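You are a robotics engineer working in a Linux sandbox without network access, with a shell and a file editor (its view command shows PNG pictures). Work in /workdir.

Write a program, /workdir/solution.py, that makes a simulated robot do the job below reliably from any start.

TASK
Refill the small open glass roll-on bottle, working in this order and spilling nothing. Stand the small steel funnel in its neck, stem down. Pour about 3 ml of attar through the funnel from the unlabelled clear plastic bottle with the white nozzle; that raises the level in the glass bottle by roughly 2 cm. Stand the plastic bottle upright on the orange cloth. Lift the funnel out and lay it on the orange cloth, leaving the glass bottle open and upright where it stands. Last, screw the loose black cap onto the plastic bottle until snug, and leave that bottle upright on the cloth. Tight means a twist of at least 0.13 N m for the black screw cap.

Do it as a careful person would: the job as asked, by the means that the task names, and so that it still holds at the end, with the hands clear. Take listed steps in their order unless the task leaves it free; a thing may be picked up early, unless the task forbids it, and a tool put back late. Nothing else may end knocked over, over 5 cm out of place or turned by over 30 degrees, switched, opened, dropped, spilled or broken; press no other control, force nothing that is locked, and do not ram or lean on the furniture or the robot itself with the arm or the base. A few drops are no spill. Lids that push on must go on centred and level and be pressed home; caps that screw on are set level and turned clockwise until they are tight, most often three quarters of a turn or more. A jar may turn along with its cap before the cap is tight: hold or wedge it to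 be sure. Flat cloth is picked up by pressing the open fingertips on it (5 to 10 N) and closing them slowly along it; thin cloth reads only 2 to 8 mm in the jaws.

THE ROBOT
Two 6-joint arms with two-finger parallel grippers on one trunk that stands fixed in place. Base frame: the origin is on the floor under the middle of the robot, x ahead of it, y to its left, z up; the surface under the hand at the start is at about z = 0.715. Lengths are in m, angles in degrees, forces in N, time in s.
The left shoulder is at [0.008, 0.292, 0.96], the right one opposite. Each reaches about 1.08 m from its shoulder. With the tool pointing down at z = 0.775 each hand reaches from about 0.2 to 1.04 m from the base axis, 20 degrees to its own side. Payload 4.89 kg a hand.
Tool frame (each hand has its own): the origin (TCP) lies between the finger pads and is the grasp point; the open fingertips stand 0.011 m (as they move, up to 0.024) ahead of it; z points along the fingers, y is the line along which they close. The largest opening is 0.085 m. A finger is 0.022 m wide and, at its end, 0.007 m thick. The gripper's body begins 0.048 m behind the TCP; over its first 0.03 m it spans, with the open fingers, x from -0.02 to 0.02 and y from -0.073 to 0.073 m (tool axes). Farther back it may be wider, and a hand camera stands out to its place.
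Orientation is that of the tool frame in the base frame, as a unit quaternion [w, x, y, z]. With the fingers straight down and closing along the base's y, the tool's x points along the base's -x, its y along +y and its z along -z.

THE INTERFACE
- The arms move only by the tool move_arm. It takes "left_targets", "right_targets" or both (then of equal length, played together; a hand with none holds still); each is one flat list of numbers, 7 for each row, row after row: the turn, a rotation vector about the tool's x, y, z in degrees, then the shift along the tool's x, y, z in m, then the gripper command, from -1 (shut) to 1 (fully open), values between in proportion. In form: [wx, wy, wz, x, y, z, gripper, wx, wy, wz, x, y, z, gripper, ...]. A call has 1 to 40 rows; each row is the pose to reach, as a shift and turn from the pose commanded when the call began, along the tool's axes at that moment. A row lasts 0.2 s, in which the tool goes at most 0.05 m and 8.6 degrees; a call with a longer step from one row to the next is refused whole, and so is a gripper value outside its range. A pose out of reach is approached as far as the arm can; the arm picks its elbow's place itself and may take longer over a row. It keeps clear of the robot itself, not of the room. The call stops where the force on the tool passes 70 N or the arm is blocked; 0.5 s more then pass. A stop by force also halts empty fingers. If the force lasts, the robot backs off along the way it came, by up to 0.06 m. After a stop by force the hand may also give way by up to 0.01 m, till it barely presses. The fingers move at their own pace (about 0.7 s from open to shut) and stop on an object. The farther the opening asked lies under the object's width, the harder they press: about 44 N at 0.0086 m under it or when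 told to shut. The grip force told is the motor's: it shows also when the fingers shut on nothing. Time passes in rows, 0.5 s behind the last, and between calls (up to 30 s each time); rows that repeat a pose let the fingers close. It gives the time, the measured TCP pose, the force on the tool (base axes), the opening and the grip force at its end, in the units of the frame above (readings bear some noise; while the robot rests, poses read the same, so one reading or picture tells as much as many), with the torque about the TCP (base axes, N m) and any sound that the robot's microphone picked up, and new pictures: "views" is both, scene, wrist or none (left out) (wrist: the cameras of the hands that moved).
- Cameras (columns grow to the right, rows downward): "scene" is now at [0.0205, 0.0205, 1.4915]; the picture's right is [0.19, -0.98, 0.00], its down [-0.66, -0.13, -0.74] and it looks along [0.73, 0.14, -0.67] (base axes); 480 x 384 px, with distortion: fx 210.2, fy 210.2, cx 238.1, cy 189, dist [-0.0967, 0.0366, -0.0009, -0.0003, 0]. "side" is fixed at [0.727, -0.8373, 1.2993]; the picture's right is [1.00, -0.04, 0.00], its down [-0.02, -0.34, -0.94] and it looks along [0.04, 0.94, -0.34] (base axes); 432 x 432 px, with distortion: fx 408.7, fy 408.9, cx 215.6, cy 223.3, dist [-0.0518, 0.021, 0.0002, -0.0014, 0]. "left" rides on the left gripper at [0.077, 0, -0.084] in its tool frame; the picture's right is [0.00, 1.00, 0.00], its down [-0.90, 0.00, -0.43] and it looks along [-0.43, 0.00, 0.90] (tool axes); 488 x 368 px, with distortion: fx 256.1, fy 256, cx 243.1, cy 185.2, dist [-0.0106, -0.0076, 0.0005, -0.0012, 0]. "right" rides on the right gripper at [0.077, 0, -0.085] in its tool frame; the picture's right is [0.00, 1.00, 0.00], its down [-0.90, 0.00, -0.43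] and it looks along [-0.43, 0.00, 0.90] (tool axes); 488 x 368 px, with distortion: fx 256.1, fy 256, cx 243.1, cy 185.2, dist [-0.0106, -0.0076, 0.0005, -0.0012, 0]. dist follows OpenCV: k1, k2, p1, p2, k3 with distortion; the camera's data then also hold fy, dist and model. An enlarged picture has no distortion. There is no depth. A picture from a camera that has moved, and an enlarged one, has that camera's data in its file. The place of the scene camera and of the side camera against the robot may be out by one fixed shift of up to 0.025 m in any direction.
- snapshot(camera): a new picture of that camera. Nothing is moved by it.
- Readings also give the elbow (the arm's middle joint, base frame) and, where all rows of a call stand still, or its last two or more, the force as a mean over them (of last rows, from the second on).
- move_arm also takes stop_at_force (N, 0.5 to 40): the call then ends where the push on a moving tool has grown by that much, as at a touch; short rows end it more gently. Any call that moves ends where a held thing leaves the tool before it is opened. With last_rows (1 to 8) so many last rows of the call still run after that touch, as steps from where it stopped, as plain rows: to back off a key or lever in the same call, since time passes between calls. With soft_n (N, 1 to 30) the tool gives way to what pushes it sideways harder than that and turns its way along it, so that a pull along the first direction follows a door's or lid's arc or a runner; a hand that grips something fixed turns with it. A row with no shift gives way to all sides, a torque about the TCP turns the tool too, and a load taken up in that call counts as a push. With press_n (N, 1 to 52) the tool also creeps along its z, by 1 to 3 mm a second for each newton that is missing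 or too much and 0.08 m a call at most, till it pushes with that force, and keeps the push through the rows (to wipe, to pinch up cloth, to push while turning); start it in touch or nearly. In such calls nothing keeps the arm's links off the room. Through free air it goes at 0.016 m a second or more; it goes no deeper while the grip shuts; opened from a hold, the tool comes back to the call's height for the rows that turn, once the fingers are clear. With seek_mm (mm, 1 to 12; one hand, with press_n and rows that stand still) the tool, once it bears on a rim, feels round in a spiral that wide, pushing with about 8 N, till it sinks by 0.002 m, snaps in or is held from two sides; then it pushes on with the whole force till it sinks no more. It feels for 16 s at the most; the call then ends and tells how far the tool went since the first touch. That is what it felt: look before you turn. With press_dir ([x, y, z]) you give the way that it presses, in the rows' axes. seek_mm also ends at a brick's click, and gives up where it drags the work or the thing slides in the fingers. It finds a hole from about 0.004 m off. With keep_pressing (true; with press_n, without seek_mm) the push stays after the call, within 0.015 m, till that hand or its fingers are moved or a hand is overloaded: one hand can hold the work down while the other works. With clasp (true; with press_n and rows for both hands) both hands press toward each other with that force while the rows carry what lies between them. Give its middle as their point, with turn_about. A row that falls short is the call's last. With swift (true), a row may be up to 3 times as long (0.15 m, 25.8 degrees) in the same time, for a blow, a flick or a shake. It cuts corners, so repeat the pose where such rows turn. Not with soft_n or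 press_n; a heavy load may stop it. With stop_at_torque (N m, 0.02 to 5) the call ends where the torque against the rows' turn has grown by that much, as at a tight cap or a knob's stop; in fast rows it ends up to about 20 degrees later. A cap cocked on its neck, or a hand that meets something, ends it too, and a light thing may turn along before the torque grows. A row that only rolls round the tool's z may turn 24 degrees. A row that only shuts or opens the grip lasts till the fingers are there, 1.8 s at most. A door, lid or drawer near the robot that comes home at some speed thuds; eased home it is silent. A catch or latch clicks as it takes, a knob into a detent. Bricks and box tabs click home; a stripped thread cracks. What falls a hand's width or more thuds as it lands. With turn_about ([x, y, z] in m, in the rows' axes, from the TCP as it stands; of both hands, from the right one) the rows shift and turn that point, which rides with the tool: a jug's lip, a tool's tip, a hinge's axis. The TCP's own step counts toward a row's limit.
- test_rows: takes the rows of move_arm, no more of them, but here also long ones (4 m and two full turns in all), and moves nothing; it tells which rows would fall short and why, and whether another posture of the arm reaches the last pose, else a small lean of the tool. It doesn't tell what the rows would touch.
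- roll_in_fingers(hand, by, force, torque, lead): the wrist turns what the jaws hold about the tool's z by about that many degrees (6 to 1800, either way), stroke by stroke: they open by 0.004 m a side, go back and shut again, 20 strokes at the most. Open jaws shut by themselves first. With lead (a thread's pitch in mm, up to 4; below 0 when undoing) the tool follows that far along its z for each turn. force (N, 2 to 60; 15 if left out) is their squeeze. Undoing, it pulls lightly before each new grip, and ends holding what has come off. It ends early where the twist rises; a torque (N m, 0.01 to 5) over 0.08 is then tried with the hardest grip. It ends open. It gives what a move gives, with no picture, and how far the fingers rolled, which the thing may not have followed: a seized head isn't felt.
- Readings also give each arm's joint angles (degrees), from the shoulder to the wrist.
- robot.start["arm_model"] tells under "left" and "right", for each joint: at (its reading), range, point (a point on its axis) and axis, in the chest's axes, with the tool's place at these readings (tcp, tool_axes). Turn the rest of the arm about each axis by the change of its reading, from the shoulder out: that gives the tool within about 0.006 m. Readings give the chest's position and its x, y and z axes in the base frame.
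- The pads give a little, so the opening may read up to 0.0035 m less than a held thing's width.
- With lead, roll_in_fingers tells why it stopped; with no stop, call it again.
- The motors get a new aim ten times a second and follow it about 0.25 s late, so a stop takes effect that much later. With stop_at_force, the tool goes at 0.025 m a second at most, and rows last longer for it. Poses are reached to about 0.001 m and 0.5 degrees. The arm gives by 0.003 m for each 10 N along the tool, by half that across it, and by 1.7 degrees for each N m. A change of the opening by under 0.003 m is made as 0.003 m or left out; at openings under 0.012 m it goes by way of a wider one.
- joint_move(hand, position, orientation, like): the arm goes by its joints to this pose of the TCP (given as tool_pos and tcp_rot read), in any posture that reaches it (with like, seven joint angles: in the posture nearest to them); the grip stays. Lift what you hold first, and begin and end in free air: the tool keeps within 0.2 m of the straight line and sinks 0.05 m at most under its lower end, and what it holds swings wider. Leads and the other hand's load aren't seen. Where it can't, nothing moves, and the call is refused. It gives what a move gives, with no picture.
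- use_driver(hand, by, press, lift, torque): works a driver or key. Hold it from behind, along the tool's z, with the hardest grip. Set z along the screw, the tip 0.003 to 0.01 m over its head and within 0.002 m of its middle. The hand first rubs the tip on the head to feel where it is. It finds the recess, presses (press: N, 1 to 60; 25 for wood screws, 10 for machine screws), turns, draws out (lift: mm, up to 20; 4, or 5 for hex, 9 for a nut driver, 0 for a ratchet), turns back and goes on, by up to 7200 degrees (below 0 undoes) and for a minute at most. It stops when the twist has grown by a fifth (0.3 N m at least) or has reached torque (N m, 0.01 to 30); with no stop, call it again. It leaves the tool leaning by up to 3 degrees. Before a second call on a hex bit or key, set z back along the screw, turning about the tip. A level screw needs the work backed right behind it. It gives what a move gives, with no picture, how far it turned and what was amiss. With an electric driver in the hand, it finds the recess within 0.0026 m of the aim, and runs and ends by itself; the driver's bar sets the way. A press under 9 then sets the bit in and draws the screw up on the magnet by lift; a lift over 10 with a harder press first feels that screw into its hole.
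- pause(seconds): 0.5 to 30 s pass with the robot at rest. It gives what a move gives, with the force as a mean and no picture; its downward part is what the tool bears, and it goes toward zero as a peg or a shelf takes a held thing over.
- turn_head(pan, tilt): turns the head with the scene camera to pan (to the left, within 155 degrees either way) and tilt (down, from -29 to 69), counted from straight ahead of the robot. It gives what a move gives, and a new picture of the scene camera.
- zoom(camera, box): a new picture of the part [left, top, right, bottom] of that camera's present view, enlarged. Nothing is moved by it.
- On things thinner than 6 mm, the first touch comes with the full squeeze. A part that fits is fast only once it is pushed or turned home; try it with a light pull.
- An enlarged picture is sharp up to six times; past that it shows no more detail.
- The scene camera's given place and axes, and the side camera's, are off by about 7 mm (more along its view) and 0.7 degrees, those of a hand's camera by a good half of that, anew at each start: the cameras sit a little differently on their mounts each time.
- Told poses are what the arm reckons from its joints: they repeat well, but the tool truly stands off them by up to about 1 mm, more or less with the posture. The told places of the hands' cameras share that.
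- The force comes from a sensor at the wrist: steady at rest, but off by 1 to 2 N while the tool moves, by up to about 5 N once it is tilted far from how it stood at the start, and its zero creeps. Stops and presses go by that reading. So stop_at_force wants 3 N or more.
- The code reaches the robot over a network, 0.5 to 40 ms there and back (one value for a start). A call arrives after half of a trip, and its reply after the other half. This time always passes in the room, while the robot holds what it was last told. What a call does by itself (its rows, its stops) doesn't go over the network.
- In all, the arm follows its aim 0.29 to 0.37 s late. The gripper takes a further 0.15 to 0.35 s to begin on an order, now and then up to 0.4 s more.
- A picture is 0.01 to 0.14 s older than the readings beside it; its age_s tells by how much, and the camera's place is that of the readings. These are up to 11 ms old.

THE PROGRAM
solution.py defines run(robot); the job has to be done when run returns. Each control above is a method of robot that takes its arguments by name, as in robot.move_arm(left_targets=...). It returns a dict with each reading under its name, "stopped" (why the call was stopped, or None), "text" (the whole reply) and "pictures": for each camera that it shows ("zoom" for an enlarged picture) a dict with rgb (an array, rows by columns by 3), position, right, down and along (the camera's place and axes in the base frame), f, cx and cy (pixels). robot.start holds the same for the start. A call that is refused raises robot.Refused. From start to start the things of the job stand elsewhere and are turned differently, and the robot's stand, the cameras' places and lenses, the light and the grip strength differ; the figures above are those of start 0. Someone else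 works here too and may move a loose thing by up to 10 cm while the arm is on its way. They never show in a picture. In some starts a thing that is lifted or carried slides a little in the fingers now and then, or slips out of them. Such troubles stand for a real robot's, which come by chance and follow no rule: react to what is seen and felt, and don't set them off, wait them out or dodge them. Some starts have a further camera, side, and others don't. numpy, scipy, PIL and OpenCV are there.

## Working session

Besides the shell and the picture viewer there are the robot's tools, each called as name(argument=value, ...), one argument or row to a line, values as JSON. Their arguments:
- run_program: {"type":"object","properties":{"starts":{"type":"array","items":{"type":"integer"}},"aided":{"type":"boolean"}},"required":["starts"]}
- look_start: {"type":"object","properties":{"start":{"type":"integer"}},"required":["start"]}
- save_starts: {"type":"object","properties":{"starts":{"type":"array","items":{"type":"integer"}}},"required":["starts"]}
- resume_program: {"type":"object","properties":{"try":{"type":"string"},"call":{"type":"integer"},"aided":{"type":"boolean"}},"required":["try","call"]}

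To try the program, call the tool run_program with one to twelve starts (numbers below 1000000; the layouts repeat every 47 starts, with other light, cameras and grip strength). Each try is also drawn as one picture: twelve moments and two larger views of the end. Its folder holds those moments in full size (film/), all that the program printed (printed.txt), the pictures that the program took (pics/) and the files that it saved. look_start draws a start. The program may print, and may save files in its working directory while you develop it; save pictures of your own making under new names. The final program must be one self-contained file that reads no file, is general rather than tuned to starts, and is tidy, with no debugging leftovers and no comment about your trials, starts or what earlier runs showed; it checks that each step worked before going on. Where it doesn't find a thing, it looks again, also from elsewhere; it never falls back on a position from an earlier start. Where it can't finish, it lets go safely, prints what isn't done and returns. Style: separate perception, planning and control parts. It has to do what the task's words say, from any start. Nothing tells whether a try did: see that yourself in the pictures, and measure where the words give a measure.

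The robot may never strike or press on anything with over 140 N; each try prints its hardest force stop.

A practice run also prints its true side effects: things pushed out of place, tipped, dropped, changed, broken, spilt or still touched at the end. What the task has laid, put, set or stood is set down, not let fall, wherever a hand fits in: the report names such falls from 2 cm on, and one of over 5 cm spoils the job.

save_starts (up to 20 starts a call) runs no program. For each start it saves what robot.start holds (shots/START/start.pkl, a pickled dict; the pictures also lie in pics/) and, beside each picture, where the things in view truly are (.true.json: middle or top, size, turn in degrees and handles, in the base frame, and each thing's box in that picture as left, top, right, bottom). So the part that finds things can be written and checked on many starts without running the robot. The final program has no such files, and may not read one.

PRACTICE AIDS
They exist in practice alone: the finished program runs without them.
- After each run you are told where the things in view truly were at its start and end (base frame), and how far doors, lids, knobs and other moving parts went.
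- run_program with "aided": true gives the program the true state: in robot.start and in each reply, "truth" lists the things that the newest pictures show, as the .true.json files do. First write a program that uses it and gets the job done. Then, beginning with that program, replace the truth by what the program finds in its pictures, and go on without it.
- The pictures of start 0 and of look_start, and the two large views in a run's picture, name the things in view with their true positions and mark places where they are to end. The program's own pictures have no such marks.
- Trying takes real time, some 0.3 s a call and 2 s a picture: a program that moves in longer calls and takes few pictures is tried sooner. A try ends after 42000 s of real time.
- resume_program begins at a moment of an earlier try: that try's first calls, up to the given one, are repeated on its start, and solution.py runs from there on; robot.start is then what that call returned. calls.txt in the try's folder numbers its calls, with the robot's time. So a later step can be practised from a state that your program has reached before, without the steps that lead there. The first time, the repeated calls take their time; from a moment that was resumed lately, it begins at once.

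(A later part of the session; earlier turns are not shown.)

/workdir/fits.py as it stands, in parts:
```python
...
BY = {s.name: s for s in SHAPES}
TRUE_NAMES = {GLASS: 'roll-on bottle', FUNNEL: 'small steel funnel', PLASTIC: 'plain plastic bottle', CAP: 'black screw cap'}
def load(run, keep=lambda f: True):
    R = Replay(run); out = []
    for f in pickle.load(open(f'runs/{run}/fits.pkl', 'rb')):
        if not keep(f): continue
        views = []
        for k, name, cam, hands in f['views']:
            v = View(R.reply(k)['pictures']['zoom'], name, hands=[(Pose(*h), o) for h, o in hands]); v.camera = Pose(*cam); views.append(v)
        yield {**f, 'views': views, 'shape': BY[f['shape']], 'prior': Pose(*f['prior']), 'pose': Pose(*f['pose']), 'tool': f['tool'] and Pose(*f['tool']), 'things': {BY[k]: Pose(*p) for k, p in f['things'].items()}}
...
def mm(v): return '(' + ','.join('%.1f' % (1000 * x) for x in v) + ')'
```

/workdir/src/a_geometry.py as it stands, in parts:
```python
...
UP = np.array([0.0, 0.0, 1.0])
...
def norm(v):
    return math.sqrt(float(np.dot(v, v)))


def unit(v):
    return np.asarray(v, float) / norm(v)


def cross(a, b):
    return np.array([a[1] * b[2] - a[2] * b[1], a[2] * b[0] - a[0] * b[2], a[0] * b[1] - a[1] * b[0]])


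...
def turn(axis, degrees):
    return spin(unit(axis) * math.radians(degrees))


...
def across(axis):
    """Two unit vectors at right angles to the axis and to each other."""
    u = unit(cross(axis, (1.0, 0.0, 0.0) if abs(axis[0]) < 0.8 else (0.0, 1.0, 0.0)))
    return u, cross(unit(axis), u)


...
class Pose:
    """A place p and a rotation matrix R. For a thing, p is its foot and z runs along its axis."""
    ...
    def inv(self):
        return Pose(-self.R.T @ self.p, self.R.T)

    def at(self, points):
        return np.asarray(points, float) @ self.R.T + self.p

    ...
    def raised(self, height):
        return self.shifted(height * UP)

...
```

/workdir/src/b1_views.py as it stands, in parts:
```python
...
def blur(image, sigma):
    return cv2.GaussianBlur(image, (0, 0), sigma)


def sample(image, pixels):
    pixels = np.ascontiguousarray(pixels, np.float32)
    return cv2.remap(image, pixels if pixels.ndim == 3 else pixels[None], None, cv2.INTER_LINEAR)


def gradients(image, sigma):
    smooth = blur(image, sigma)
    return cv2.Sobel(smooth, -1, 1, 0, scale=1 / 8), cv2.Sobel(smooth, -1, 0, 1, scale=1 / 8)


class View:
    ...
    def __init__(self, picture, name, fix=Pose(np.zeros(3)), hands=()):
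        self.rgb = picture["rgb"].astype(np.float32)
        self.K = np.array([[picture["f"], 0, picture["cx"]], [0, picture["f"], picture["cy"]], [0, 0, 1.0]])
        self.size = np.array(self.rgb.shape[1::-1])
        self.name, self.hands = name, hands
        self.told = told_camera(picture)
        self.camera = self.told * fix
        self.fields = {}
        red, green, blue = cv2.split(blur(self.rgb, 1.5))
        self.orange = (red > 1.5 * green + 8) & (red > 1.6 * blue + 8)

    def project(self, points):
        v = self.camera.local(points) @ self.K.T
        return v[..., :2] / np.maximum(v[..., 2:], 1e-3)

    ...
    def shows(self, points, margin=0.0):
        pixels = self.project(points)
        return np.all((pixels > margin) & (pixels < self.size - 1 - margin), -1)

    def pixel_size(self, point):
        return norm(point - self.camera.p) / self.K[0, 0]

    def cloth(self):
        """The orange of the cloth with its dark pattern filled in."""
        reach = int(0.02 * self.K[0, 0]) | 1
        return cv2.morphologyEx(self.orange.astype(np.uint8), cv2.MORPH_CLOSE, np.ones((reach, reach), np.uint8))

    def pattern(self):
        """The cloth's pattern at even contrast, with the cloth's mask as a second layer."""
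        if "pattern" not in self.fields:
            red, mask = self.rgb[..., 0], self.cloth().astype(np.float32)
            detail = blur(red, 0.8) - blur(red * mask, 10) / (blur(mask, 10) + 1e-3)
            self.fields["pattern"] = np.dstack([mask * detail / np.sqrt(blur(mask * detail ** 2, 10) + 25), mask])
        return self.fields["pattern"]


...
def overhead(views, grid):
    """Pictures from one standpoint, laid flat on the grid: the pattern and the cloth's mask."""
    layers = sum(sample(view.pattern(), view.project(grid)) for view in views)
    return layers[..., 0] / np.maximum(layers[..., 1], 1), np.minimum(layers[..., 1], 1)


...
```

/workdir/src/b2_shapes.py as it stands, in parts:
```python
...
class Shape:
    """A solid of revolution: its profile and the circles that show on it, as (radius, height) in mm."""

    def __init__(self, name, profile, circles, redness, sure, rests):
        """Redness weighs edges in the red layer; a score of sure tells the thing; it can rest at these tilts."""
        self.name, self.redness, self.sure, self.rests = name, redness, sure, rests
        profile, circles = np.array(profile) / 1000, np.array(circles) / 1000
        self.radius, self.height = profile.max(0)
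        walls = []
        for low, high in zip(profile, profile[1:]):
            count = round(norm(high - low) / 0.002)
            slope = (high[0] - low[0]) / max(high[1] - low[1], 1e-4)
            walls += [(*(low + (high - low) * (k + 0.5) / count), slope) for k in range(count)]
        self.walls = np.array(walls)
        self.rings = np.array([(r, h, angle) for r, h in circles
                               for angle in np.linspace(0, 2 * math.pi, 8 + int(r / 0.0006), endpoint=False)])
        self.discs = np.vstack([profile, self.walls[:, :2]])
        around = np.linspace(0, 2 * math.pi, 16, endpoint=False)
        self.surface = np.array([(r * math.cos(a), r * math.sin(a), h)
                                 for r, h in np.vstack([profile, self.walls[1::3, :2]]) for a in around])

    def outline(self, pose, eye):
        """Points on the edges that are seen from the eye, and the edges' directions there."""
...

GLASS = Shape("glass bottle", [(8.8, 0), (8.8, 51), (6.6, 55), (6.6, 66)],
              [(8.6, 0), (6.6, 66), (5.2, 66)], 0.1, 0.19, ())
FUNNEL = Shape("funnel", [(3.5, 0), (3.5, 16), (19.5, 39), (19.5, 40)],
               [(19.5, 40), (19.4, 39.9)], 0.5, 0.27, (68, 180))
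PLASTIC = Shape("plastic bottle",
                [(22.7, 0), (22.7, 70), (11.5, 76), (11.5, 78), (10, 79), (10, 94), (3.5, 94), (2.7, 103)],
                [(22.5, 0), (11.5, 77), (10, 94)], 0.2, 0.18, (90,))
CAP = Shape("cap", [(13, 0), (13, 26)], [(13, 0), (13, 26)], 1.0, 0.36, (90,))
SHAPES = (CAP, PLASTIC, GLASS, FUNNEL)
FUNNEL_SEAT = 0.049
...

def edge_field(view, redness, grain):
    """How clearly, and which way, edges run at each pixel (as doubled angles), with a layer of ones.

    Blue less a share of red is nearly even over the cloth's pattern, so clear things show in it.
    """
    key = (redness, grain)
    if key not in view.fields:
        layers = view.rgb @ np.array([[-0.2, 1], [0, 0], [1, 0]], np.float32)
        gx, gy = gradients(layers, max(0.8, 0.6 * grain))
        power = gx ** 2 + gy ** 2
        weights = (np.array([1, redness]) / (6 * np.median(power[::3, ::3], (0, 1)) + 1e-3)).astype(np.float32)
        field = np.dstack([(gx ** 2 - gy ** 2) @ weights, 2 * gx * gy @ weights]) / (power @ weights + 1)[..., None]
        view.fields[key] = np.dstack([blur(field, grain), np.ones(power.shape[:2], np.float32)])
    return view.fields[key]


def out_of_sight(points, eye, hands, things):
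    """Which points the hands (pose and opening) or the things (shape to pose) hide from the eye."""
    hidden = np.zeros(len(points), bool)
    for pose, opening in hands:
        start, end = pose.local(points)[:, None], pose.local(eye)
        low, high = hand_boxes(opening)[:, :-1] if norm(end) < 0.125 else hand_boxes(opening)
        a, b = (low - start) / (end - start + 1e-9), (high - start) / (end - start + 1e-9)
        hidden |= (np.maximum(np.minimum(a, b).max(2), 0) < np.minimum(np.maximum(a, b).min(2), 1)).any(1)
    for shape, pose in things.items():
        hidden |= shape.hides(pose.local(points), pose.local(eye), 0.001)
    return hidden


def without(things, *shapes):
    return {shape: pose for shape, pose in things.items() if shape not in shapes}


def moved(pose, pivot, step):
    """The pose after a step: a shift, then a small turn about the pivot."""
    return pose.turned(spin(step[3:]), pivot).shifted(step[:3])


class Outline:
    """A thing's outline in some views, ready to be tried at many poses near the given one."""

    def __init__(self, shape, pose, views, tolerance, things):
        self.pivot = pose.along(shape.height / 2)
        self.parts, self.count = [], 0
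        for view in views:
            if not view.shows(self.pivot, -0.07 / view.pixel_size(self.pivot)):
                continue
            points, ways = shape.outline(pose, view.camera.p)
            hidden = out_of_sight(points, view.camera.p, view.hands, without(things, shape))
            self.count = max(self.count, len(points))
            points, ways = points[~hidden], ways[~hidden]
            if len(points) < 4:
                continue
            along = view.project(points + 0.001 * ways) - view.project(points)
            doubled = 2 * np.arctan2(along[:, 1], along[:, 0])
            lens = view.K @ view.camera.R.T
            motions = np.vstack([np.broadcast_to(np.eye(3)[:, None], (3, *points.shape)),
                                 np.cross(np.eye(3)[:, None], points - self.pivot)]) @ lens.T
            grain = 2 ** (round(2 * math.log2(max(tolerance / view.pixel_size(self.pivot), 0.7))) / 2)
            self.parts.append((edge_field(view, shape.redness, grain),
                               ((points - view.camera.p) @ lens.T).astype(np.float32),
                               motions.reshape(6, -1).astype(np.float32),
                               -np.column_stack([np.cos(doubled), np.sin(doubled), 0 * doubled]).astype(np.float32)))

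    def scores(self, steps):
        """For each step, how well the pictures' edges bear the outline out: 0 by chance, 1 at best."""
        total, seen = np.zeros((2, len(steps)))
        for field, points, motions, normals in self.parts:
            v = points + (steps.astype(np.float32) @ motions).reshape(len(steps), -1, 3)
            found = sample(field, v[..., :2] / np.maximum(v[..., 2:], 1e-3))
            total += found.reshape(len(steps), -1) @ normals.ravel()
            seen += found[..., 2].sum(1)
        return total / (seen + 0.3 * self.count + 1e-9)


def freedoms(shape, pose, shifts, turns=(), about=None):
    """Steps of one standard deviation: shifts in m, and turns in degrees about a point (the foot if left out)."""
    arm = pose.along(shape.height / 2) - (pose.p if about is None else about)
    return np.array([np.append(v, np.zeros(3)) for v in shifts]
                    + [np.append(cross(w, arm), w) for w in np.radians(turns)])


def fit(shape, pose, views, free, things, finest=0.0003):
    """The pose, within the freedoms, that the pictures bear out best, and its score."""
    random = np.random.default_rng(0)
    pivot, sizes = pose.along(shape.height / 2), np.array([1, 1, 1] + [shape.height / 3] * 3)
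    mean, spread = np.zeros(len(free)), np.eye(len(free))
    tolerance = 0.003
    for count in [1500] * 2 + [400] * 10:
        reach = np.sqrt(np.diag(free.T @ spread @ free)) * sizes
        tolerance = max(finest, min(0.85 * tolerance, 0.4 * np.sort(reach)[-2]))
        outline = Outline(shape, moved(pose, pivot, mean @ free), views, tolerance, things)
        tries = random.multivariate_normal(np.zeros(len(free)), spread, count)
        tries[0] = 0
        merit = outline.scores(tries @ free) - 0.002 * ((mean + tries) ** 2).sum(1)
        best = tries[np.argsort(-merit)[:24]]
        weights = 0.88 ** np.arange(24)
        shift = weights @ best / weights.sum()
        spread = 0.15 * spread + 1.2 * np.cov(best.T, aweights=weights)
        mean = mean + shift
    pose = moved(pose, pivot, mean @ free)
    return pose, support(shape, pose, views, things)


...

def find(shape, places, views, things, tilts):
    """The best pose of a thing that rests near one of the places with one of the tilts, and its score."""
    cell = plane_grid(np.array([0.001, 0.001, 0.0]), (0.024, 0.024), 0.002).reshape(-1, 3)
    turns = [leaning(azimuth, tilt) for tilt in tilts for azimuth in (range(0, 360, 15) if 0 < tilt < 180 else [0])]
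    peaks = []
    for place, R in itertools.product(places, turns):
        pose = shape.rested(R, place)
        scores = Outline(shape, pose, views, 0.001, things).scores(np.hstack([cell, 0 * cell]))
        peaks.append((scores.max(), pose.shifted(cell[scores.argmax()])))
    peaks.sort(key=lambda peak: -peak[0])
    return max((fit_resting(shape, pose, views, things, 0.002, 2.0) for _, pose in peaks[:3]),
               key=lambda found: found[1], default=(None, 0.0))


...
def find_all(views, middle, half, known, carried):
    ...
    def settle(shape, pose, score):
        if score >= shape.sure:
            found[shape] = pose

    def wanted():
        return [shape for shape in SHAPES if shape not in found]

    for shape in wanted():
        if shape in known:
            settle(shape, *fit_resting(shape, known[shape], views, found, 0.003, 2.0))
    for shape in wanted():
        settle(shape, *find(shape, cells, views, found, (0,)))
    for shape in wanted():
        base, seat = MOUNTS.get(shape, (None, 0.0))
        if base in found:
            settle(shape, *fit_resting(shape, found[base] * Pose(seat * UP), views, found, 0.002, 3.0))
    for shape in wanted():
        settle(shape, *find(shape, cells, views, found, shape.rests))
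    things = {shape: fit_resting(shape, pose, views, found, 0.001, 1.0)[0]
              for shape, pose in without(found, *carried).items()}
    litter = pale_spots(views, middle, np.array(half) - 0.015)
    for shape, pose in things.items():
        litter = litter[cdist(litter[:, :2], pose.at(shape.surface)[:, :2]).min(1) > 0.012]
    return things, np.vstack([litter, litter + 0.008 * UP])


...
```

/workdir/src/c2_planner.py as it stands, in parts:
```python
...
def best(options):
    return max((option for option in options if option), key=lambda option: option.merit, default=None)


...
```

View /workdir/v/m1.png

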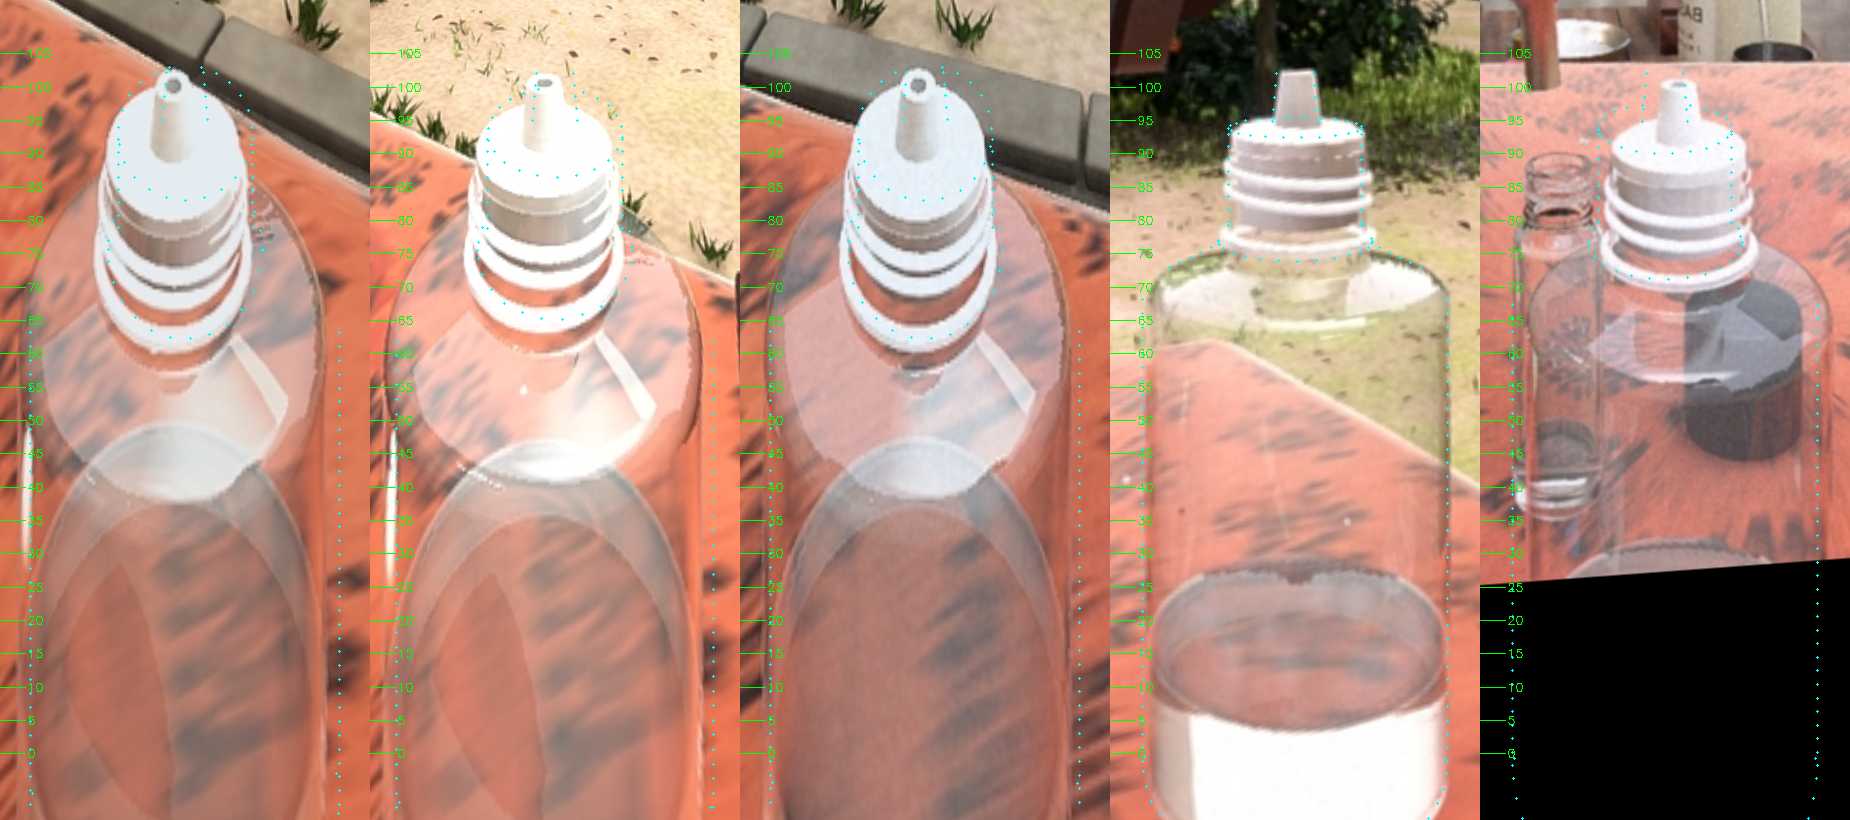

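View /workdir/v/m2.png

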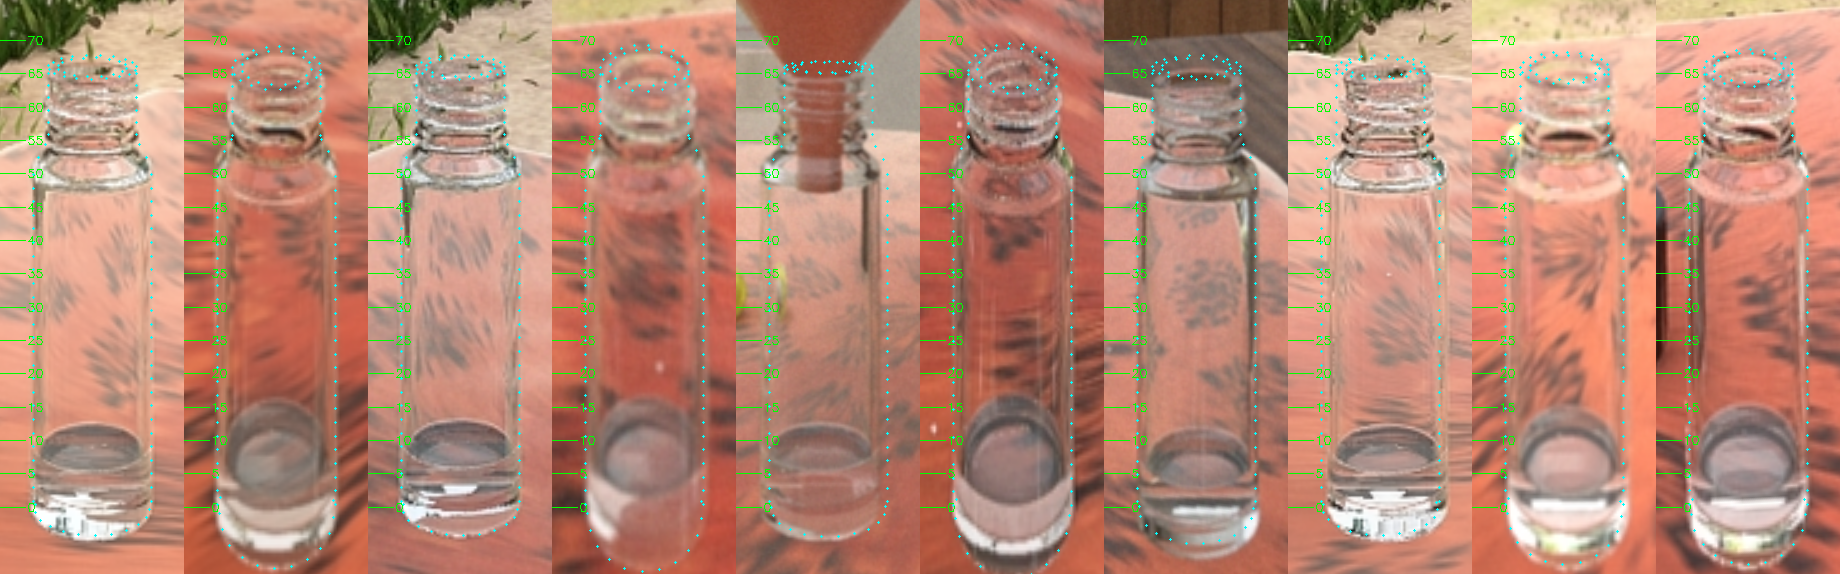

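View /workdir/v/m.png

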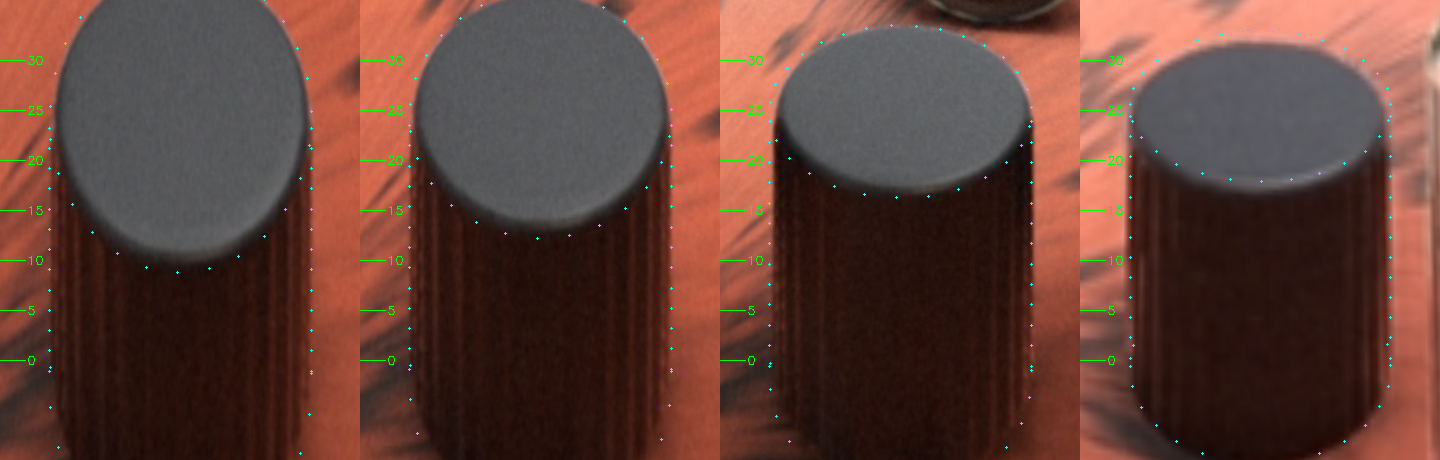

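```bash
cd /workdir && python - <<'E'
import re
p='src/b2_shapes.py'; s=open(p).read()
def rep(a,b):
    global s
    assert s.count(a)==1,(s.count(a),a); s=s.replace(a,b)
rep('''    def __init__(self, name, profile, circles, redness, sure, rests):
        """Redness weighs edges in the red layer; a score of sure tells the thing; it can rest at these tilts."""
        self.name, self.redness, self.sure, self.rests = name, redness, sure, rests
''','''    def __init__(self, name, profile, circles, redness, sure, wobble, rests):
        """Redness weighs edges in the red layer, and a score of sure tells the thing.

        It stands upright within wobble degrees, and can also rest at the other tilts given.
        """
        self.name, self.redness, self.sure, self.wobble, self.rests = name, redness, sure, wobble, rests
''')
a=s.index('GLASS = Shape('); b=s.index('SHAPES = (')
s=s[:a]+'''GLASS = Shape("glass bottle", [(8.8, 0), (8.8, 51), (6.6, 55), (6.6, 66)],
              [(8.6, 0), (6.6, 66), (5.2, 66)], 0.1, 0.19, 0.1, ())
FUNNEL = Shape("funnel", [(3.5, 0), (3.5, 16), (19.3, 36), (20, 40)],
               [(3.5, 0), (20, 40), (19.4, 40)], 0.5, 0.27, 1.5, (68, 180))
PLASTIC = Shape("plastic bottle", [(22.4, 0), (22.4, 68), (20, 71.5), (11.3, 75), (11.3, 78), (10, 79), (10, 93.5),
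                                   (3.6, 93.5), (2.6, 103)],
                [(22.2, 0), (11.3, 76.5), (10, 93.5), (2.6, 103)], 0.2, 0.18, 0.2, (90,))
CAP = Shape("cap", [(12.7, 0), (12.7, 26)], [(12.7, 0), (12.4, 26)], 1.0, 0.36, 0.2, (90,))
'''+s[b:]
a=s.index('def edge_field('); b=s.index('def out_of_sight(')
s=s[:a]+'''@functools.lru_cache(80)
def edge_field(view, redness, grain):
    """How clearly, and which way, edges run at each pixel (as doubled angles), with a layer of ones.

    Blue less a share of red is nearly even over the cloth's pattern, so clear things show in it.
    """
    layers = view.rgb @ np.array([[-0.2, 1], [0, 0], [1, 0]], np.float32)
    gx, gy = gradients(layers, max(0.8, 0.6 * grain))
    power = gx ** 2 + gy ** 2
    weights = (np.array([1, redness]) / (6 * np.median(power[::5, ::5], (0, 1)) + 1e-3)).astype(np.float32)
    field = np.dstack([(gx ** 2 - gy ** 2) @ weights, 2 * gx * gy @ weights]) / (power @ weights + 1)[..., None]
    return np.dstack([blur(field, grain), np.ones(power.shape[:2], np.float32)])


'''+s[b:]
a=s.index('class Outline:'); b=s.index('def freedoms(')
s=s[:a]+'''class Outline:
    """A thing's outline in some views, ready to be tried at many poses near the given one."""

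    def __init__(self, shape, pose, views, tolerance, things):
        self.pivot = pose.along(shape.height / 2)
        self.parts, self.whole, self.shown = [], 1e-9, 1e-9
        for view in views:
            size = view.pixel_size(self.pivot)
            if not view.shows(self.pivot, -0.07 / size):
                continue
            points, ways = shape.outline(pose, view.camera.p)
            along = view.project(points + 0.001 * ways) - view.project(points)
            lengths = np.minimum(np.linalg.norm(along, axis=1) * size / 0.001, 1)
            seen = ~out_of_sight(points, view.camera.p, view.hands, without(things, shape))
            self.whole = max(self.whole, lengths.sum())
            points, along, lengths = points[seen], along[seen], lengths[seen]
            if len(points) < 4:
                continue
            self.shown += lengths @ view.shows(points)
            doubled = 2 * np.arctan2(along[:, 1], along[:, 0])
            lens = view.K @ view.camera.R.T
            motions = np.vstack([np.broadcast_to(np.eye(3)[:, None], (3, *points.shape)),
                                 np.cross(np.eye(3)[:, None], points - self.pivot)]) @ lens.T
            grain = 2 ** (round(2 * math.log2(max(tolerance / size, 0.7))) / 2)
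            normals = -lengths[:, None] * np.column_stack([np.cos(doubled), np.sin(doubled), 0 * doubled])
            arrays = (points - view.camera.p) @ lens.T, motions.reshape(6, -1), normals.ravel(), lengths
            self.parts.append((edge_field(view, shape.redness, grain), *(v.astype(np.float32) for v in arrays)))

    def scores(self, steps):
        """For each step, how well the pictures' edges bear the outline out: 0 by chance, 1 at best."""
        total, seen = np.zeros((2, len(steps)))
        for field, points, motions, normals, lengths in self.parts:
            v = points + (steps.astype(np.float32) @ motions).reshape(len(steps), -1, 3)
            found = sample(field, v[..., :2] / np.maximum(v[..., 2:], 1e-3))
            total += found.reshape(len(steps), -1) @ normals
            seen += found[..., 2] @ lengths
        return total / (seen + 0.3 * self.whole)


'''+s[b:]
open(p,'w').write(s)
p='src/b1_views.py'; s=open(p).read()
rep('''        self.fields = {}
''','')
rep('''    def pattern(self):
        """The cloth's pattern at even contrast, with the cloth's mask as a second layer."""
        if "pattern" not in self.fields:
            red, mask = self.rgb[..., 0], self.cloth().astype(np.float32)
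            detail = blur(red, 0.8) - blur(red * mask, 10) / (blur(mask, 10) + 1e-3)
            self.fields["pattern"] = np.dstack([mask * detail / np.sqrt(blur(mask * detail ** 2, 10) + 25), mask])
        return self.fields["pattern"]
''','''    def pattern(self):
        """The cloth's pattern at even contrast, with the cloth's mask as a second layer."""
        red, mask = self.rgb[..., 0], self.cloth().astype(np.float32)
        detail = blur(red, 0.8) - blur(red * mask, 10) / (blur(mask, 10) + 1e-3)
        return np.dstack([mask * detail / np.sqrt(blur(mask * detail ** 2, 10) + 25), mask])
''')
rep('sample(view.pattern(), view.project(grid))','sample(view.pattern(), view.project(grid))')
open(p,'w').write(s)
E
cat > tune.py <<'E'
"""Tune shape parameters on recorded close views; distance fixed by truth + the survey's frame offset."""
from fits import *
runs=['022_start%d'%k for k in (1,2,3,4,5)]
MAKE={'f':(FUNNEL,[3.5,16,19.3,36,20,40,19.4],lambda a:([(a[0],0),(a[0],a[1]),(a[2],a[3]),(a[4],a[5])],[(a[0],0),(a[4],a[5]),(a[6],a[5])])),
 'g':(GLASS,[8.8,51,6.6,55,66,8.6,6.6,5.2],lambda a:([(a[0],0),(a[0],a[1]),(a[2],a[3]),(a[2],a[4])],[(a[5],0),(a[6],a[4]),(a[7],a[4])])),
 'p':(PLASTIC,[22.4,68,20,71.5,11.3,10,93.5,3.6,2.6,103,22.2,76.5,10,11.3],lambda a:([(a[0],0),(a[0],a[1]),(a[2],a[3]),(a[4],75),(a[4],78),(a[5],79),(a[5],a[6]),(a[7],a[6]),(a[8],a[9])],[(a[10],0),(a[13],a[11]),(a[12],a[6]),(a[8],a[9])])),
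 'c':(CAP,[12.7,26,12.7,12.4],lambda a:([(a[0],0),(a[0],a[1])],[(a[2],0),(a[3],a[1])]))}
shape,par,make=MAKE[sys.argv[1]]; par=np.array(par,float)
def S(a): return Shape('x',*make(a),shape.redness,.2,1,())
data=[]
for run in runs:
    St=pickle.load(open(f'runs/{run}/states.pkl','rb')); n0=min(x for x in St if St[x]['planner'][2]); pose=Pose(St[n0]['planner'][2][shape.name][0]); pose.p[2]=St[n0]['planner'][0][2]
    seen=set()
    for f in load(run,lambda f:len(f['views'])<=2 and f['n']<180 and f['kind']!='level'):
        th=f['things'].get(shape); 
        if th is None or norm(th.p-pose.p)>.006 or th.tilt>4: continue
        for v in f['views']:
            key=(f['n'],v.name)
            if key in seen or not v.shows(pose.at(shape.surface)).mean()>.8: continue
            seen.add(key); o=without(f['things'],shape)
            if out_of_sight(pose.at(shape.surface),v.camera.p,v.hands,o).mean()<.2: data.append([v,pose,o])
data=data[::1+len(data)//24]; print(len(data))
for it in range(3):
    sh=S(par)
    for d in data:
        v,pose,o=d; ray=unit(pose.along(sh.height/2)-v.camera.p)
        d[1],sc=fit(sh,pose,[v],freedoms(sh,pose,[.0012*u for u in across(ray)],[.4*ray]),o,.00015)
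    g=np.array([(x,y) for x in (-1,0,1) for y in (-1,0,1)])*.00012
    def total(a):
        sh=S(a); t=0
        for v,pose,o in data:
            ray=unit(pose.along(sh.height/2)-v.camera.p); st=g@np.array(across(ray))
            t+=Outline(sh,pose,[v],.0002,o).scores(np.hstack([st,0*st])).max()
        return t/len(data)
    cur=total(par)
    for k in range(len(par)):
        for step in (.4,.15):
            for sg in (1,-1):
                for _ in range(4):
                    a=par.copy(); a[k]+=sg*step; t=total(a)
                    if t>cur+.0005: par,cur=a,t
                    else: break
    print(it,'%.3f'%cur,par.round(2))
E
export OMP_NUM_THREADS=1 OPENBLAS_NUM_THREADS=1; (python tune.py f; python tune.py p) > /tmp/a.txt 2>&1 & (python tune.py g; python tune.py c) > /tmp/b.txt 2>&1; wait; cat /tmp/a.txt /tmp/b.txt
```

```text
15
0 0.579 [ 3.5  15.6  19.15 36.   20.   40.   20.05]
1 0.580 [ 3.5  15.6  19.15 36.   20.   40.   20.05]
2 0.580 [ 3.5  15.6  19.15 36.   20.   40.   20.05]
21
0 0.469 [ 22.4   68.    20.55  71.5   11.55  10.95  93.5    3.6    2.35 102.45
  22.35  77.3    9.85  11.3 ]
1 0.473 [ 22.4   68.    20.55  71.5   11.55  10.95  93.35   3.6    2.5  102.45
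  22.35  77.3    9.85  11.3 ]
2 0.473 [ 22.4   68.    20.55  71.5   11.55  10.95  93.35   3.6    2.5  102.45
  22.35  77.3    9.85  11.3 ]
18
0 0.342 [ 9.05 51.15  7.   55.4  66.    8.6   6.6   4.8 ]
1 0.349 [ 9.05 51.15  7.   55.4  66.15  8.6   6.45  4.8 ]
2 0.350 [ 9.05 51.15  7.   55.4  66.3   8.6   6.45  4.8 ]
18
0 0.642 [12.85 25.6  12.55 12.4 ]
1 0.644 [12.85 25.6  12.55 12.4 ]
2 0.644 [12.85 25.6  12.55 12.4 ]
```

```bash
cd /workdir && cat > ed.py <<'E'
class Ed:
    def __init__(s,p): s.p='/workdir/src/'+p if '/' not in p else p; s.t=open(s.p).read()
    def rep(s,a,b):
        assert s.t.count(a)==1,(s.t.count(a),a); s.t=s.t.replace(a,b); return s
    def span(s,a,b,new):
        i=s.t.index(a); j=s.t.index(b,i+1) if b else len(s.t); s.t=s.t[:i]+new+s.t[j:]; return s
    def save(s): open(s.p,'w').write(s.t)
E
python - <<'E'
from ed import Ed
e=Ed('b2_shapes.py')
e.span('GLASS = Shape(','SHAPES = (','''GLASS = Shape("glass bottle", [(9, 0), (9, 51), (6.9, 55.3), (6.9, 66)],
              [(8.6, 0), (6.5, 66), (4.9, 66)], 0.1, 0.19, 0.1, ())
FUNNEL = Shape("funnel", [(3.5, 0), (3.5, 15.7), (19.2, 36), (20, 40)],
               [(3.5, 0), (20, 40), (19.9, 40)], 0.5, 0.27, 1.5, (68, 180))
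PLASTIC = Shape("plastic bottle", [(22.4, 0), (22.4, 68), (20.5, 71.5), (11.5, 75), (11.5, 78), (11, 79), (11, 89),
                                   (10, 90), (10, 93.4), (3.6, 93.4), (2.5, 102.5)],
                [(22.3, 0), (11.3, 77.3), (9.9, 93.4), (2.5, 102.5)], 0.2, 0.18, 0.2, (90,))
CAP = Shape("cap", [(12.85, 0), (12.85, 25.7)], [(12.6, 0), (12.4, 25.7)], 1.0, 0.36, 0.2, (90,))
''')
e.span('def fit(','def find(','''def fit(shape, pose, views, free, things):
    """The pose, within the freedoms, that the pictures bear out best, and its score."""
    random = np.random.default_rng(0)
    pivot, sizes = pose.along(shape.height / 2), np.array([1, 1, 1] + [shape.height / 3] * 3)
    mean, spread = np.zeros(len(free)), np.eye(len(free))
    tolerance, shown = 0.003, []
    for count in [1000] * 2 + [300] * 8:
        reach = np.sqrt(np.diag(free.T @ spread @ free)) * sizes
        tolerance = max(0.0003, min(0.8 * tolerance, 0.4 * np.sort(reach)[-2]))
        outline = Outline(shape, moved(pose, pivot, mean @ free), views, tolerance, things)
        shown.append(outline.shown)
        tries = random.multivariate_normal(np.zeros(len(free)), spread, count)
        tries[0] = 0
        merit = outline.scores(tries @ free) - 0.003 * ((mean + tries) ** 2).sum(1)
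        best = tries[np.argsort(-merit)[:24]]
        weights = 0.88 ** np.arange(24)
        spread = 0.15 * spread + 1.2 * np.cov(best.T, aweights=weights)
        mean = mean + weights @ best / weights.sum()
    pose = moved(pose, pivot, mean @ free)
    return pose, support(shape, pose, views, things) * min(1.0, shown[-1] / shown[0])


def support(shape, pose, views, things):
    return Outline(shape, pose, views, 0.0006, things).scores(np.zeros((1, 6)))[0]


def likelier(near, far):
    """Of a fit near the expected pose and a wider one, the first unless the second is clearly better."""
    return far if far[1] > 1.1 * near[1] + 0.01 else near


def leaning(azimuth, tilt):
    return turn(UP, azimuth) @ turn((0, 1, 0), tilt)


def fit_resting(shape, pose, views, things, shift):
    """Fit a thing that rests on something, and may be off by about that shift."""
    turns = [shape.wobble * v for v in across(pose.z)]
    if 45 < pose.tilt < 135:
        turns = [(0, 0, 3000 * shift), unit(cross(pose.z, UP))]
    return fit(shape, pose, views, freedoms(shape, pose, np.diag([shift, shift, 0.0007]), turns), things)


def refit_resting(shape, pose, views, things):
    return likelier(*(fit_resting(shape, pose, views, things, shift) for shift in (0.0012, 0.005)))


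def fit_held(shape, pose, tool, views, things):
    """Fit a thing in the fingers, where it may have slid, or swung between the pads."""
    x, y, z = tool.R.T

    def within(slide, pivot):
        turns = [pivot * y, (0.5 + shape.wobble) * cross(y, pose.z)]
        return fit(shape, pose, views, freedoms(shape, pose, [slide * x, 0.0008 * y, slide * z], turns, tool.p), things)

    return functools.reduce(likelier, (within(0.0012, 0.8), within(0.003, 3.0), within(0.006, 8.0)))


''')
e.rep('fit_resting(shape, pose, views, things, 0.002, 2.0) for','fit_resting(shape, pose, views, things, 0.002) for')
e.rep('settle(shape, *fit_resting(shape, known[shape], views, found, 0.003, 2.0))','settle(shape, *refit_resting(shape, known[shape], views, found))')
e.rep('views, found, 0.002, 3.0))','views, found, 0.002))')
e.rep('views, found, 0.001, 1.0)[0]','views, found, 0.001)[0]')
e.save()
E
cat > refit.py <<'E'
"""Redo recorded fits with the current code, chaining priors; errors against truth less the run's frame offset."""
from fits import *
for run in sys.argv[1:]:
    St=pickle.load(open(f'runs/{run}/states.pkl','rb')); n0=min(x for x in St if St[x]['planner'][2]); print(run)
    cur={BY[k]:Pose(p[0]) for k,p in St[n0]['planner'][2].items()}; hand={}
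    for f in load(run,lambda f:len(f['views'])<=2 and f['kind']!='level'):
        s=f['shape']; t=f['truth'].get(TRUE_NAMES[s]); 
        if not t: continue
        def e(p): return p.along(.046 if s is PLASTIC else s.height/2)-t['centre']
        if f['kind']=='rest':
            prior=cur[s] if s in cur and norm(cur[s].p-f['prior'].p)<.008 else (Pose(f['prior'].p) if f['prior'].tilt<10 else f['prior']); hand.pop(s,0)
            p,sc=refit_resting(s,prior,f['views'],f['things']); cur[s]=p
        else:
            prior=f['tool']*hand[s] if s in hand else (cur[s].raised(.025) if s in cur and norm(cur[s].raised(.025).p-f['prior'].p)<.01 else f['prior'])
            p,sc=fit_held(s,prior,f['tool'],f['views'],f['things']); hand[s]=f['tool'].inv()*p; cur.pop(s,0)
        print(' ',f['n'],f['kind'],s.name[:5],''.join(v.name[0] for v in f['views']),'%.2f'%sc,mm(e(p)),'t%.1f/%d'%(p.tilt,t['tilt']),'  was %.2f'%f['score'],mm(e(f['pose'])))
E
export OMP_NUM_THREADS=1 OPENBLAS_NUM_THREADS=1; python refit.py 022_start3 022_start1 > /tmp/a.txt 2>&1 & python refit.py 022_start5 022_start2 > /tmp/b.txt 2>&1; wait; cat /tmp/a.txt; head -45 /tmp/b.txt
```

```text
022_start3
  33 rest funne r 0.55 (-0.8,-0.6,0.4) t0.0/0   was 0.57 (-4.1,-1.4,2.0)
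  35 rest funne r 0.52 (-0.3,-0.2,0.2) t0.3/0   was 0.46 (-4.0,-1.2,1.5)
  37 rest funne r 0.50 (0.2,-0.3,0.3) t0.1/0   was 0.41 (-3.7,-1.3,0.8)
  41 held funne r 0.45 (0.8,-0.4,-0.3) t0.3/0   was 0.41 (-2.3,-1.2,-0.0)
  45 rest glass lr 0.28 (-1.3,-0.8,0.5) t0.0/0   was 0.23 (-1.4,-0.8,0.5)
  45 held funne lr 0.48 (-0.7,-0.1,0.1) t0.5/1   was 0.44 (-1.3,-0.3,-0.0)
  48 rest glass lr 0.28 (-1.2,-0.9,0.4) t0.0/0   was 0.22 (-1.3,-0.8,0.5)
  48 held funne lr 0.50 (-1.2,0.1,-0.0) t0.5/1   was 0.44 (-2.0,-0.0,-0.1)
  53 rest funne l 0.38 (-0.1,-1.5,0.1) t2.0/2   was 0.30 (-2.5,0.1,0.7)
  54 rest glass l 0.24 (-0.4,-1.4,0.2) t0.0/0   was 0.19 (-1.1,-0.9,0.7)
  60 rest plast l 0.42 (-1.4,-1.8,-0.2) t0.2/0   was 0.35 (-0.8,-1.8,-0.8)
  62 rest plast l 0.41 (-1.2,-1.8,-0.6) t0.2/0   was 0.36 (0.1,-2.2,-2.7)
  64 rest plast l 0.40 (-1.0,-1.5,-0.8) t0.1/0   was 0.36 (0.7,-1.7,-2.4)
  68 held plast l 0.39 (0.8,-2.0,-0.9) t0.9/0   was 0.36 (2.1,-2.4,-2.4)
  72 rest glass r 0.27 (0.2,-1.6,0.2) t0.0/0   was 0.24 (0.2,-1.6,0.1)
  75 rest funne lr 0.56 (-1.1,-1.3,-0.4) t2.2/2   was 0.52 (-0.6,-1.6,-0.4)
  75 held plast lr 0.42 (-1.2,-1.6,0.8) t60.3/60   was 0.37 (-1.1,-1.1,0.5)
  126 held plast l 0.44 (-0.5,-2.3,-0.6) t0.6/0   was 0.40 (0.5,-2.9,-2.0)
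  131 rest plast l 0.45 (-1.4,-1.9,-1.3) t0.2/0   was 0.41 (-1.1,-2.0,-1.5)
  135 rest funne r 0.61 (0.3,-0.1,-0.3) t1.8/2   was 0.59 (-2.3,-0.1,1.4)
  137 rest funne r 0.56 (0.7,-0.3,-0.5) t2.0/2   was 0.52 (-3.4,-0.1,1.5)
  139 rest funne r 0.49 (0.8,0.1,-0.2) t2.4/2   was 0.40 (-3.7,0.0,0.9)
  143 held funne r 0.49 (0.6,-0.8,0.4) t2.2/2   was 0.39 (-3.4,-0.8,1.4)
  146 held funne r 0.40 (0.1,0.4,-0.1) t68.3/68   was 0.38 (0.3,-0.1,-0.3)
  151 rest funne r 0.41 (0.7,0.0,-0.6) t67.4/67   was 0.46 (0.6,-0.2,-0.2)
  155 rest cap r 0.56 (-1.2,-0.2,0.7) t0.0/0   was 0.55 (0.5,0.8,-2.1)
  157 rest cap r 0.56 (-1.2,-0.3,0.8) t0.0/0   was 0.54 (0.9,0.9,-1.9)
  159 rest cap r 0.51 (-1.2,-0.0,0.7) t0.1/0   was 0.48 (0.6,1.0,-1.2)
  163 held cap r 0.36 (-0.2,-0.4,0.2) t0.2/0   was 0.42 (2.1,0.8,-2.1)
  166 rest plast l 0.42 (-1.8,-2.2,-0.8) t0.2/0   was 0.36 (-0.8,-3.7,-2.4)
  168 rest plast l 0.42 (-1.5,-2.0,-0.5) t0.3/0   was 0.36 (-0.6,-3.4,-2.0)
  170 rest plast l 0.36 (-1.8,-1.4,-0.4) t0.3/0   was 0.34 (-1.1,-2.5,-1.8)
  174 rest plast lr 0.35 (0.4,-0.4,0.2) t0.2/0   was 0.35 (0.4,0.2,-0.4)
  174 held cap lr 0.45 (0.6,0.5,0.1) t1.0/1   was 0.37 (0.6,0.2,0.0)
  177 rest plast lr 0.36 (0.3,-0.5,0.6) t0.4/0   was 0.35 (0.1,0.3,0.0)
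  177 held cap lr 0.41 (0.6,0.1,-0.1) t1.9/2   was 0.31 (0.8,-0.3,-0.2)
022_start1
  33 rest funne r 0.53 (-0.4,0.7,-0.4) t1.0/1   was 0.49 (-4.2,0.8,1.3)
  35 rest funne r 0.48 (-0.5,0.7,0.2) t1.4/1   was 0.42 (-4.6,0.6,1.4)
  37 rest funne r 0.46 (-0.4,0.6,0.5) t1.3/1   was 0.37 (-4.1,0.6,0.8)
  41 held funne r 0.47 (-0.3,1.0,-0.1) t1.0/1   was 0.43 (-1.7,1.0,-0.1)
  45 rest glass lr 0.30 (-1.1,0.4,-0.0) t0.0/0   was 0.23 (-1.4,0.4,0.0)
  45 held funne lr 0.46 (-1.0,0.5,0.1) t0.2/0   was 0.43 (-1.7,0.5,0.0)
  48 rest glass lr 0.31 (-1.1,0.4,0.1) t0.0/0   was 0.24 (-1.5,0.6,0.0)
  48 held funne lr 0.45 (-1.3,0.2,1.0) t0.6/1   was 0.40 (-2.1,0.1,1.0)
  53 rest funne l 0.40 (-1.0,0.4,-0.3) t2.0/2   was 0.39 (-3.6,2.0,0.4)
  54 rest glass l 0.26 (-1.0,0.3,0.2) t0.0/0   was 0.22 (-1.2,0.4,0.4)
  60 rest plast l 0.45 (-2.4,-0.4,0.3) t0.1/0   was 0.39 (-2.0,-0.4,0.1)
  62 rest plast l 0.41 (-2.3,-0.5,-0.1) t0.1/0   was 0.38 (-1.4,-1.1,-1.8)
  64 rest plast l 0.40 (-2.1,-0.3,-0.1) t0.1/0   was 0.37 (-1.3,-0.7,-1.5)
  68 held plast l 0.42 (-1.4,-0.6,-0.4) t0.3/0   was 0.46 (14.6,-8.2,10.0)
022_start5
  33 rest funne r 0.49 (-1.1,1.0,1.0) t0.2/0   was 0.41 (-3.2,-1.3,1.8)
  35 rest funne r 0.49 (-1.3,0.5,1.2) t0.1/0   was 0.40 (-4.4,-2.4,1.7)
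  37 rest funne r 0.40 (-1.6,-0.1,1.4) t0.3/0   was 0.33 (-4.7,-3.1,1.1)
  41 held funne r 0.37 (-1.8,0.4,1.1) t0.4/0   was 0.26 (-4.2,-2.1,0.8)
  45 rest glass lr 0.24 (-1.1,1.5,0.8) t0.0/0   was 0.19 (-1.4,1.6,0.9)
  45 held funne lr 0.35 (-1.7,2.3,1.2) t0.6/0   was 0.31 (-2.4,2.3,1.3)
  48 rest glass lr 0.25 (-0.8,1.5,0.7) t0.0/0   was 0.20 (-1.0,1.5,0.7)
  48 held funne lr 0.35 (-1.0,1.5,1.3) t1.1/1   was 0.30 (-1.3,1.4,1.4)
  53 rest funne l 0.40 (0.0,1.1,0.5) t2.6/3   was 0.30 (-2.2,2.3,1.0)
  54 rest glass l 0.25 (-0.5,1.4,0.7) t0.0/0   was 0.17 (-0.7,1.3,0.7)
  60 rest plast l 0.50 (-1.3,-0.2,1.2) t0.1/0   was 0.43 (-1.0,-0.1,0.9)
  62 rest plast l 0.49 (-1.0,0.0,0.9) t0.0/0   was 0.43 (0.6,0.0,-1.2)
  64 rest plast l 0.40 (-1.0,0.0,1.1) t0.0/0   was 0.37 (0.2,-0.0,-0.5)
  68 held plast l 0.37 (-0.9,0.1,0.9) t0.2/0   was 0.35 (0.5,0.0,-0.8)
  72 rest glass r 0.28 (-1.1,0.2,1.1) t0.0/0   was 0.21 (-0.7,1.1,0.3)
  75 rest funne lr 0.53 (-2.3,0.2,1.3) t2.3/3   was 0.48 (-2.2,0.4,1.4)
  75 held plast lr 0.41 (-2.1,-0.1,1.9) t60.0/60   was 0.36 (-1.9,1.1,1.9)
  122 held plast l 0.39 (-1.0,0.9,1.4) t0.4/0   was 0.35 (-0.2,0.6,0.4)
  127 rest plast l 0.48 (-0.3,0.1,0.8) t0.1/0   was 0.43 (-0.1,-0.0,0.4)
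  131 rest funne r 0.59 (-1.5,0.9,1.4) t2.8/3   was 0.58 (-4.7,0.1,3.2)
  133 rest funne r 0.50 (-0.7,1.0,1.3) t2.8/3   was 0.41 (-4.4,0.1,2.7)
  135 rest funne r 0.43 (-0.8,1.1,1.6) t2.7/3   was 0.33 (-5.0,0.0,2.2)
  139 held funne r 0.40 (-0.9,0.7,1.8) t2.8/3   was 0.35 (-3.9,-0.1,2.1)
  141 held funne r 0.35 (0.2,0.0,1.4) t67.5/67   was 0.47 (-1.6,-11.4,-31.3)
  163 held funne r 0.40 (-4.3,-3.3,-5.5) t68.1/63   was 0.41 (-11.4,-9.5,-29.4)
  183 held funne r 0.41 (-4.2,-2.9,-5.1) t68.0/63   was 0.42 (-11.6,-8.7,-28.9)
  203 held funne r 0.41 (-4.2,-2.8,-6.2) t67.7/62   was 0.43 (-12.5,-9.1,-32.0)
022_start2
  33 rest funne r 0.53 (-0.7,1.0,0.7) t0.1/0   was 0.53 (-4.3,-0.0,2.4)
  35 rest funne r 0.46 (-1.0,1.1,1.3) t0.1/0   was 0.39 (-4.8,0.1,2.5)
  37 rest funne r 0.43 (-1.0,1.0,1.4) t0.1/0   was 0.34 (-3.8,0.3,1.7)
  41 held funne r 0.37 (-1.5,1.1,1.5) t2.1/2   was 0.39 (3.8,2.6,-0.7)
  45 rest glass lr 0.22 (0.7,1.4,-0.7) t0.0/0   was 0.23 (0.4,1.6,-1.0)
  45 held funne lr 0.33 (1.3,2.0,1.6) t5.2/5   was 0.36 (1.8,2.1,0.4)
  48 rest glass lr 0.28 (0.8,1.3,-0.9) t0.1/0   was 0.21 (0.4,1.7,-0.9)
  48 held funne lr 0.38 (1.2,1.2,1.9) t5.1/4   was 0.39 (1.6,1.3,2.1)
  51 rest glass lr 0.27 (1.6,1.8,-3.2) t0.1/0   was 0.20 (0.5,1.8,-1.2)
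  51 held funne lr 0.46 (0.4,1.4,1.5) t1.9/3   was 0.43 (0.9,1.5,1.4)
  82 rest glass lr 0.15 (-87.2,112.9,2.9) t0.0/0   was 0.11 (-80.2,115.5,1.6)
  98 rest glass lr 0.31 (0.6,2.0,-0.1) t0.0/0   was 0.28 (0.6,2.2,-0.2)
  98 held funne lr 0.46 (0.7,1.7,1.0) t1.6/1   was 0.43 (0.4,1.9,1.0)
  101 rest glass lr 0.33 (0.5,2.2,-0.3) t0.1/0   was 0.27 (0.5,2.4,-0.2)
  101 held funne lr 0.40 (0.2,2.3,1.8) t1.0/1   was 0.40 (0.1,2.5,1.7)
  106 rest funne l 0.42 (0.8,1.9,-0.2) t1.9/2   was 0.33 (0.0,3.7,0.1)
```

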